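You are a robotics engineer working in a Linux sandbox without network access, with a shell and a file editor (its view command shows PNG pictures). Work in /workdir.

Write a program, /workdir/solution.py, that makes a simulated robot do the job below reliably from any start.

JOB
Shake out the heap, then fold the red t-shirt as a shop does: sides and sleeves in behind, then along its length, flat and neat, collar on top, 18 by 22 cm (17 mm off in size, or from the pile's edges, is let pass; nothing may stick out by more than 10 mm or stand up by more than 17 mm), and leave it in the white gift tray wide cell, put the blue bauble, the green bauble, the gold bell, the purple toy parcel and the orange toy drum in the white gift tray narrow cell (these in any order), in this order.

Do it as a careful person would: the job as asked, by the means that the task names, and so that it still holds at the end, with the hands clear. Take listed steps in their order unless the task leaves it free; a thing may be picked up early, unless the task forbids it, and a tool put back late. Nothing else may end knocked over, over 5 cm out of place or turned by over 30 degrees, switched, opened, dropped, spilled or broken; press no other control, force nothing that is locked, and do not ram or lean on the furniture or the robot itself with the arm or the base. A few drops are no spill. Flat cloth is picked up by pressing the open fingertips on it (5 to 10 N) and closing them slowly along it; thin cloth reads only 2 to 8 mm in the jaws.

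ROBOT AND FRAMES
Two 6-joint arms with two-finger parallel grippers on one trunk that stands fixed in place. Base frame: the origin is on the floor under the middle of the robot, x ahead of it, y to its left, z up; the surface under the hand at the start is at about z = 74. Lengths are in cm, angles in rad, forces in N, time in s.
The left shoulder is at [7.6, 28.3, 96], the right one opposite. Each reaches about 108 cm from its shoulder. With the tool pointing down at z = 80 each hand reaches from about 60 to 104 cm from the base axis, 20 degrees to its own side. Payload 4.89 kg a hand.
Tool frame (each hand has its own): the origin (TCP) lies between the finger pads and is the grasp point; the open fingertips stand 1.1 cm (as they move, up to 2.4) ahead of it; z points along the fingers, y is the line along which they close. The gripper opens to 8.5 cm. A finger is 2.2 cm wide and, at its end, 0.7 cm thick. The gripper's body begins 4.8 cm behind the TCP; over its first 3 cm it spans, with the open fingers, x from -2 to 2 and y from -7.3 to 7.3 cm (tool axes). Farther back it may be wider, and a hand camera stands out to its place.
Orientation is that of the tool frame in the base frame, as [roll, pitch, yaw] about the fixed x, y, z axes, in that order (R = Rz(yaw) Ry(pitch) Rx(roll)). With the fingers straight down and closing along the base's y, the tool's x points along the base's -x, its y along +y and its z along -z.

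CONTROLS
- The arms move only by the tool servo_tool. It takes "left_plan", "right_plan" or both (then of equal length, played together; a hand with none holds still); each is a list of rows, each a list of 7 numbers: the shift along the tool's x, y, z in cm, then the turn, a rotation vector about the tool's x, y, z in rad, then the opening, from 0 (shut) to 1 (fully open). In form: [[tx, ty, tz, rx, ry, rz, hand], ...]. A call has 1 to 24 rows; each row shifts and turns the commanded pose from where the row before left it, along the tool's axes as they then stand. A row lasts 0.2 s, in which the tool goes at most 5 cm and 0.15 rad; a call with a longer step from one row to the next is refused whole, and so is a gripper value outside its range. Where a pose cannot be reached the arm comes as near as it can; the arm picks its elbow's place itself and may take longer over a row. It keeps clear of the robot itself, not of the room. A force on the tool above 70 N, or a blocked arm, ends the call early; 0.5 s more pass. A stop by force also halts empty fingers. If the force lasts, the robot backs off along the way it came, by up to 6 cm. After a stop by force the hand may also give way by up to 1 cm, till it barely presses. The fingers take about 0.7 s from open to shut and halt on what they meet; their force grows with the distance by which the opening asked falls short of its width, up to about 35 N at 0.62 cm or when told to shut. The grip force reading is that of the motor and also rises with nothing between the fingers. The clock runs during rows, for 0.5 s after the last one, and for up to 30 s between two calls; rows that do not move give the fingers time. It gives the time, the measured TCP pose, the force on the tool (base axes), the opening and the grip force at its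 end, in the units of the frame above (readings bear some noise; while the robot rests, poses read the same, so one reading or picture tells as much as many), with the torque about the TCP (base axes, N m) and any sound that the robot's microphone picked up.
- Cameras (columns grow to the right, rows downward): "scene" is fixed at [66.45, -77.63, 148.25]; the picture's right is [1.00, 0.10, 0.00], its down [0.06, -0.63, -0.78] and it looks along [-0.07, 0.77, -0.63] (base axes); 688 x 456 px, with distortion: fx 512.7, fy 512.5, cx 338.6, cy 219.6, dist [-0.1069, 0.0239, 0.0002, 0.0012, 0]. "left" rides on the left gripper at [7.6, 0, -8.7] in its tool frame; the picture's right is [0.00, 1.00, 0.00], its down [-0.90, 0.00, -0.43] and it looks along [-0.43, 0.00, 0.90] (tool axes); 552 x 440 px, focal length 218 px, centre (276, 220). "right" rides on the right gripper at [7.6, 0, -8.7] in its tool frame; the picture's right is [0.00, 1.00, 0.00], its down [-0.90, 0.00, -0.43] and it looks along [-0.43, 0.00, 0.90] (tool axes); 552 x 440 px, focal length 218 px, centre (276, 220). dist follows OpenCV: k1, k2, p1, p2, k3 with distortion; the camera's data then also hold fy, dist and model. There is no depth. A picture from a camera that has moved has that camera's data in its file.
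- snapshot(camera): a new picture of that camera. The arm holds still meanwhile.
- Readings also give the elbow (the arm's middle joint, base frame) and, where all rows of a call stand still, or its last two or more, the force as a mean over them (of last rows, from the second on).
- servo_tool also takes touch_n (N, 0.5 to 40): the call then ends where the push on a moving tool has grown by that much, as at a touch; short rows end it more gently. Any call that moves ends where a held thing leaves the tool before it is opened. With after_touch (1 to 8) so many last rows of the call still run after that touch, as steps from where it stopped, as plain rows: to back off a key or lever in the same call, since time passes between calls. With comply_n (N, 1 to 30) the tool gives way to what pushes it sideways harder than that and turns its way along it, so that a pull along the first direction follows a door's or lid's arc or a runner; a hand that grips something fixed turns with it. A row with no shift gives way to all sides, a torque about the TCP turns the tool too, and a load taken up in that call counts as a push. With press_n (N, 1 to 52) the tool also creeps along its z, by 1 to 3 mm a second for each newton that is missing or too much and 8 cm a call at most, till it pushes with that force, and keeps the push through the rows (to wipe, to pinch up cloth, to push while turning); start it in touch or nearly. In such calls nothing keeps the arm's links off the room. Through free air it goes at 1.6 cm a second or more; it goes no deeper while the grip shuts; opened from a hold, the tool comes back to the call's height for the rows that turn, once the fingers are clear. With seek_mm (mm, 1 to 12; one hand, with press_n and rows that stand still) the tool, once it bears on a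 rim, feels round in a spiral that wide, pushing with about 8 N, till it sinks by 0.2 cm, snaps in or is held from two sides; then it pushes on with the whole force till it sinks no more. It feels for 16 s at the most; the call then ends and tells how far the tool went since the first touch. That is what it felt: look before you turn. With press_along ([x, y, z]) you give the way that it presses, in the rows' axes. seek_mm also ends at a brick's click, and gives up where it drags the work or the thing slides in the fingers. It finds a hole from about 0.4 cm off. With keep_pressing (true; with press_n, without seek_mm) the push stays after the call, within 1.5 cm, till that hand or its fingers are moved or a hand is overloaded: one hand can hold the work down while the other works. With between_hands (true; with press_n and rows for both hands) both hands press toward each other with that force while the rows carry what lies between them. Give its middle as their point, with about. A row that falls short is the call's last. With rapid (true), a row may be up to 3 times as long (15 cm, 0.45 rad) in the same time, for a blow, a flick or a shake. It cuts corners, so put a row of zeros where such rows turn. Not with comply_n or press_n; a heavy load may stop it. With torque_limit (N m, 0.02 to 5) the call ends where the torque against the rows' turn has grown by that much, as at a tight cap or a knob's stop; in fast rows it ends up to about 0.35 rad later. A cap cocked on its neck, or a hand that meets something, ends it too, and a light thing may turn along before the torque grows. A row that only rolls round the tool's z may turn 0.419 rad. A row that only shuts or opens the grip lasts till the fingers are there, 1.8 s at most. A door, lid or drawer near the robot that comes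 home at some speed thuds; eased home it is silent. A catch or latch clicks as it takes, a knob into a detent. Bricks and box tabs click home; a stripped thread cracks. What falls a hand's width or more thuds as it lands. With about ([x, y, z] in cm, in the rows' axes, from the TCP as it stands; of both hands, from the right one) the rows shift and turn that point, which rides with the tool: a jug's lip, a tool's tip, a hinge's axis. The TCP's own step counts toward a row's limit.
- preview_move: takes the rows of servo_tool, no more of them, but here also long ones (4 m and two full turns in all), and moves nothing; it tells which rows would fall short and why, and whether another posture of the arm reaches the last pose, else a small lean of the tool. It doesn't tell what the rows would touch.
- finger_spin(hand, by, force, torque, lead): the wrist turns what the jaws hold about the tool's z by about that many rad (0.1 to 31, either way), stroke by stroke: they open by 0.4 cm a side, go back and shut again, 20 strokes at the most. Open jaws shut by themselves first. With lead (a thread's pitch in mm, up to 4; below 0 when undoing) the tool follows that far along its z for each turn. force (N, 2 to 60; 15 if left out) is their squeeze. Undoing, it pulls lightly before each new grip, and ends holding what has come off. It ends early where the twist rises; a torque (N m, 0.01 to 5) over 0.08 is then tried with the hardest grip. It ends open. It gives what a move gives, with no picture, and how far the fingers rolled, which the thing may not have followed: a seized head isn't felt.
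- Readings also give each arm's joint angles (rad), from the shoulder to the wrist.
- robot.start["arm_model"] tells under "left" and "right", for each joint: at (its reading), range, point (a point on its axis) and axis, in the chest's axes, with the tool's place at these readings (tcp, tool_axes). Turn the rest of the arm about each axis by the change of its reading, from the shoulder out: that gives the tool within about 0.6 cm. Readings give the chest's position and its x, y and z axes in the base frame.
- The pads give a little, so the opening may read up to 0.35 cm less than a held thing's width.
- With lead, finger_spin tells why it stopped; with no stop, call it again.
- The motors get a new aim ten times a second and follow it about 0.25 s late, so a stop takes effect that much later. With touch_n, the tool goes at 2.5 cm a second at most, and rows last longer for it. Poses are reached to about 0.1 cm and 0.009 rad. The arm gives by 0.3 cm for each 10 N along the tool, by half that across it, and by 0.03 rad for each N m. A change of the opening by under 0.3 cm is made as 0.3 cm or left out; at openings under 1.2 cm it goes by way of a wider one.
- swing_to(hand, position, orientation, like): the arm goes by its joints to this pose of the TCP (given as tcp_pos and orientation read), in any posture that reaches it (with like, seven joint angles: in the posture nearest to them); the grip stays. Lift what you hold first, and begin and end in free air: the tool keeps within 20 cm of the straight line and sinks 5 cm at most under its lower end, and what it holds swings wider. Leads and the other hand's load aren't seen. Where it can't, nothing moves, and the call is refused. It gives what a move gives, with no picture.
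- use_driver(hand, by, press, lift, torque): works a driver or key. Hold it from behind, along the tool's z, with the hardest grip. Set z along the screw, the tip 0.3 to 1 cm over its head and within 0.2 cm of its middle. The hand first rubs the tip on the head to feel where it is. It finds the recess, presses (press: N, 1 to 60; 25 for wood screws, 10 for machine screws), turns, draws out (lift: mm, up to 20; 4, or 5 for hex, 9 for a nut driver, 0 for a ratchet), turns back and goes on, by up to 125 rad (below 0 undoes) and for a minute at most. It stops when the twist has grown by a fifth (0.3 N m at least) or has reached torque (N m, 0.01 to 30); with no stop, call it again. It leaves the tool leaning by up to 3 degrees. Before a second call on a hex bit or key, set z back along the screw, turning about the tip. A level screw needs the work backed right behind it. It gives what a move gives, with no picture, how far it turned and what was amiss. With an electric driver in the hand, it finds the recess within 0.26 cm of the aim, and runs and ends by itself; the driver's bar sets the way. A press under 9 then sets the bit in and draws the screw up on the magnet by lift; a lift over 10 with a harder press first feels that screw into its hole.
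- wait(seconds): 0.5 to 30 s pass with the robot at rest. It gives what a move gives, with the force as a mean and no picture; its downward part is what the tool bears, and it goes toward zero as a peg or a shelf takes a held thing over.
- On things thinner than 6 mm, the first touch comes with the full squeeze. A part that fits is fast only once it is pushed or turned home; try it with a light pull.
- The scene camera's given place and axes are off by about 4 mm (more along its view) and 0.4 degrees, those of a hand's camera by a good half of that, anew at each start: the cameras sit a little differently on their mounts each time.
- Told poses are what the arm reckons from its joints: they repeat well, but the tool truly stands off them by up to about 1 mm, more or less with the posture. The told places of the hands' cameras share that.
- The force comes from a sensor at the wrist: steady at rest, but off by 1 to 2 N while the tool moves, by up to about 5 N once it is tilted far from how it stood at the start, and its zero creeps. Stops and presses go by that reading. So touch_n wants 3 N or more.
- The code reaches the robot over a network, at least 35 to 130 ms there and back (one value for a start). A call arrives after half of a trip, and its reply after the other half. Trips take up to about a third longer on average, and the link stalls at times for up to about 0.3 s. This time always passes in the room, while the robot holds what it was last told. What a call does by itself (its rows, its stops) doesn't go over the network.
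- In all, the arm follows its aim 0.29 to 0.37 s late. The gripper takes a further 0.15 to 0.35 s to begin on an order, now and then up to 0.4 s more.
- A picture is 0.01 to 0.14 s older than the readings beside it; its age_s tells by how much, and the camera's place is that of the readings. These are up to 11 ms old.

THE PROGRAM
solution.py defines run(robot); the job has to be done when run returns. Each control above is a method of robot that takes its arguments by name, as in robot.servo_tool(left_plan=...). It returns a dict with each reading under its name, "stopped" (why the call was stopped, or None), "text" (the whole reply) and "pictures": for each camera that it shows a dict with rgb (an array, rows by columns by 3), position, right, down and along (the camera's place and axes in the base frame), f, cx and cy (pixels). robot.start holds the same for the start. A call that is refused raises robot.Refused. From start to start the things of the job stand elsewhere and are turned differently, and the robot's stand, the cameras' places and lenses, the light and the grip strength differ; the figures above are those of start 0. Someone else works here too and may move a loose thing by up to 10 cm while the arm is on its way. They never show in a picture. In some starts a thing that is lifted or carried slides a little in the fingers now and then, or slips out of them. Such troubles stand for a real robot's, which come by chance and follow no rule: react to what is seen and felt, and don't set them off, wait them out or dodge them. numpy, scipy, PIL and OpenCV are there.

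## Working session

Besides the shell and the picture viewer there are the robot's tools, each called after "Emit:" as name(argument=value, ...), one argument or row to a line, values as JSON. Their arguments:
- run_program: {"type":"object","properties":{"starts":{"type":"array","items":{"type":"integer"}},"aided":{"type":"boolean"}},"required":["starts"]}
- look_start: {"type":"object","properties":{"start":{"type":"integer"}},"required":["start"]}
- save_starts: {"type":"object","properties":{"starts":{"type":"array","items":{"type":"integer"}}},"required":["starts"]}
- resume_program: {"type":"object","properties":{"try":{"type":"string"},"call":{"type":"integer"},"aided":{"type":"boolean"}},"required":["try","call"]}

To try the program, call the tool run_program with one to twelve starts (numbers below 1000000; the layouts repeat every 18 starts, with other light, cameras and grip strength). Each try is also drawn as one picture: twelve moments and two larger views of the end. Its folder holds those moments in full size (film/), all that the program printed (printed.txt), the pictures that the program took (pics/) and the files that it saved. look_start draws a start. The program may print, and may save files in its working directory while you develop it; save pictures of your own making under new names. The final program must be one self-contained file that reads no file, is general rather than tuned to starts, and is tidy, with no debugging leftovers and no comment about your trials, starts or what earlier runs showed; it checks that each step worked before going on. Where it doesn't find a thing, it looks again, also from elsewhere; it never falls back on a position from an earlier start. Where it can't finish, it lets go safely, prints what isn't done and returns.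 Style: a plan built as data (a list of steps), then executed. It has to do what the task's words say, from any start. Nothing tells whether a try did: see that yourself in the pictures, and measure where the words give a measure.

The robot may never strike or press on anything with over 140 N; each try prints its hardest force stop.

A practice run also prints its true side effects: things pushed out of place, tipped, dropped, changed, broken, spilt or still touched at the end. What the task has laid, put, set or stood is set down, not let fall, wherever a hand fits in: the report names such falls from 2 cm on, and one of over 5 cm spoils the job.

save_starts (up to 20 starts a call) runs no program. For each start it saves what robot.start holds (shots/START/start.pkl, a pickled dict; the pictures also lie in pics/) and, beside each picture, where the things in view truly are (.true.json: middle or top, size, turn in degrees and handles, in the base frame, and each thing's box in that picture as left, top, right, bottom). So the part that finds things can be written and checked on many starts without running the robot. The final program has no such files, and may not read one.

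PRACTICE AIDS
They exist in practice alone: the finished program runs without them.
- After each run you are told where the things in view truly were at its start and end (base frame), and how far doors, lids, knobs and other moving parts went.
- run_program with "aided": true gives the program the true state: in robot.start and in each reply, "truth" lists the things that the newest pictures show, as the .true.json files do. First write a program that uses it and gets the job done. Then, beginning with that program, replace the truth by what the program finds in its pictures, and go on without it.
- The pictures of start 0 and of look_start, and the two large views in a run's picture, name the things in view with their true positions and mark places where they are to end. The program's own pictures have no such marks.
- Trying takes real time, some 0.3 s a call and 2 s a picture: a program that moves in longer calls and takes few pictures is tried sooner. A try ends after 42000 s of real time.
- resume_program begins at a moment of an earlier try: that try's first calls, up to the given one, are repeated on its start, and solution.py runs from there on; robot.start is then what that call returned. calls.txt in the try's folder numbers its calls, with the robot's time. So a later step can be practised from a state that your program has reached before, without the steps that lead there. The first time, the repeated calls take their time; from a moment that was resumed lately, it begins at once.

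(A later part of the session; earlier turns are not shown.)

View /workdir/pics/m.png

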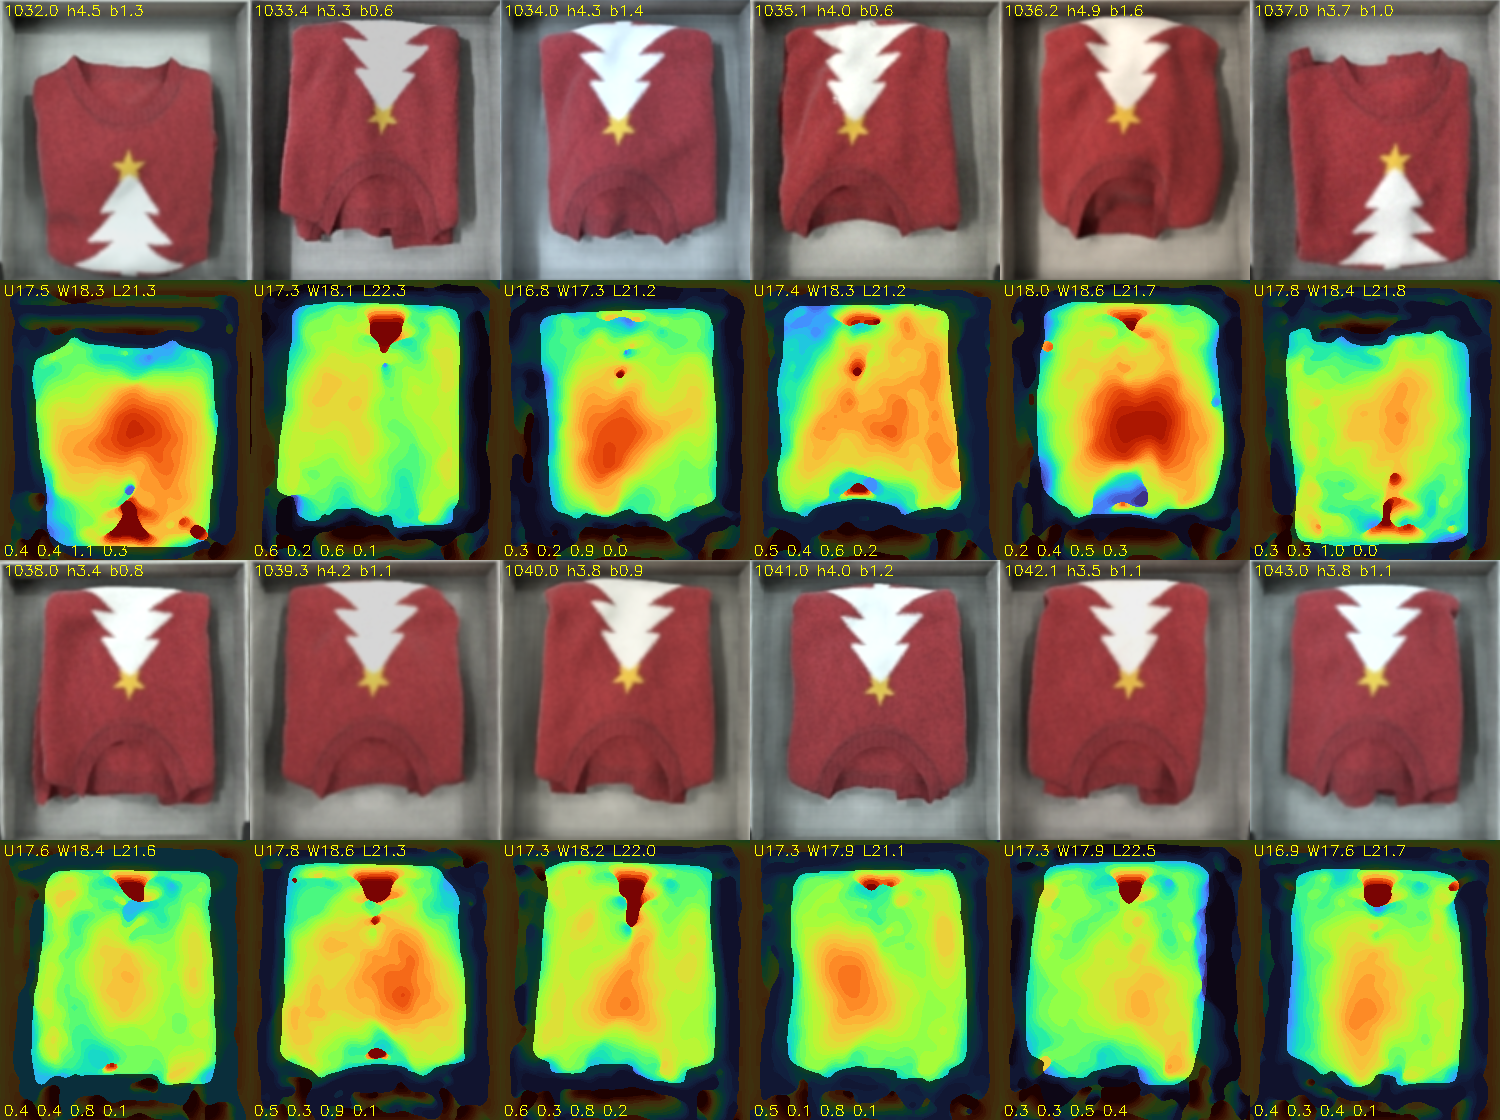

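View /workdir/pics/m2.png

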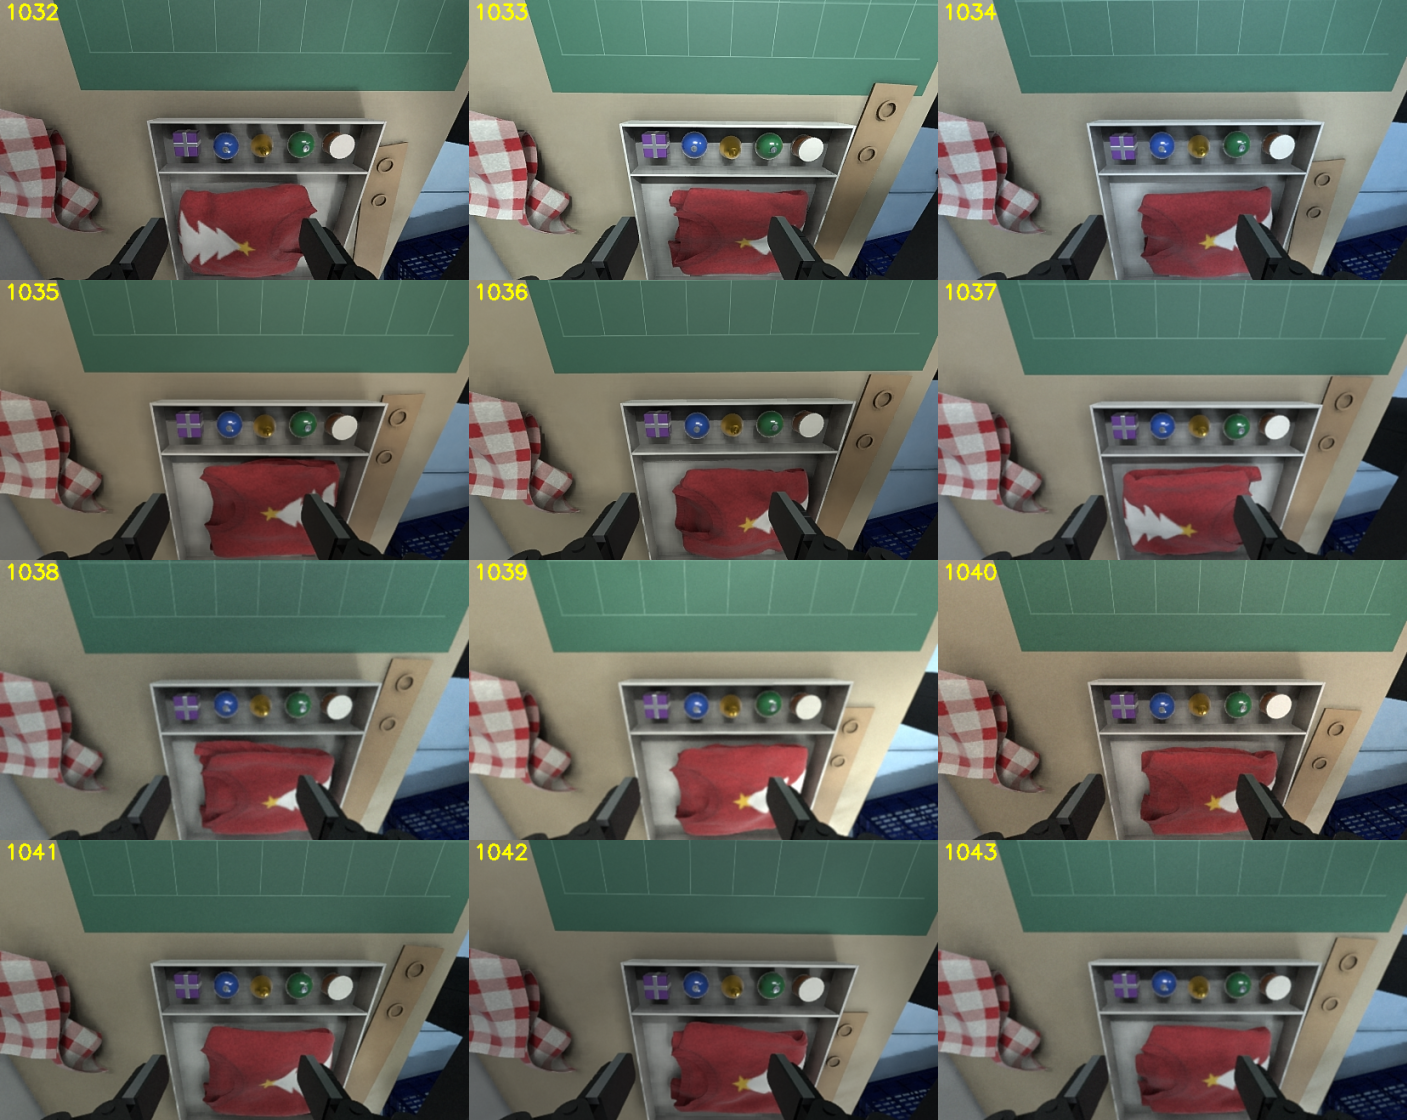

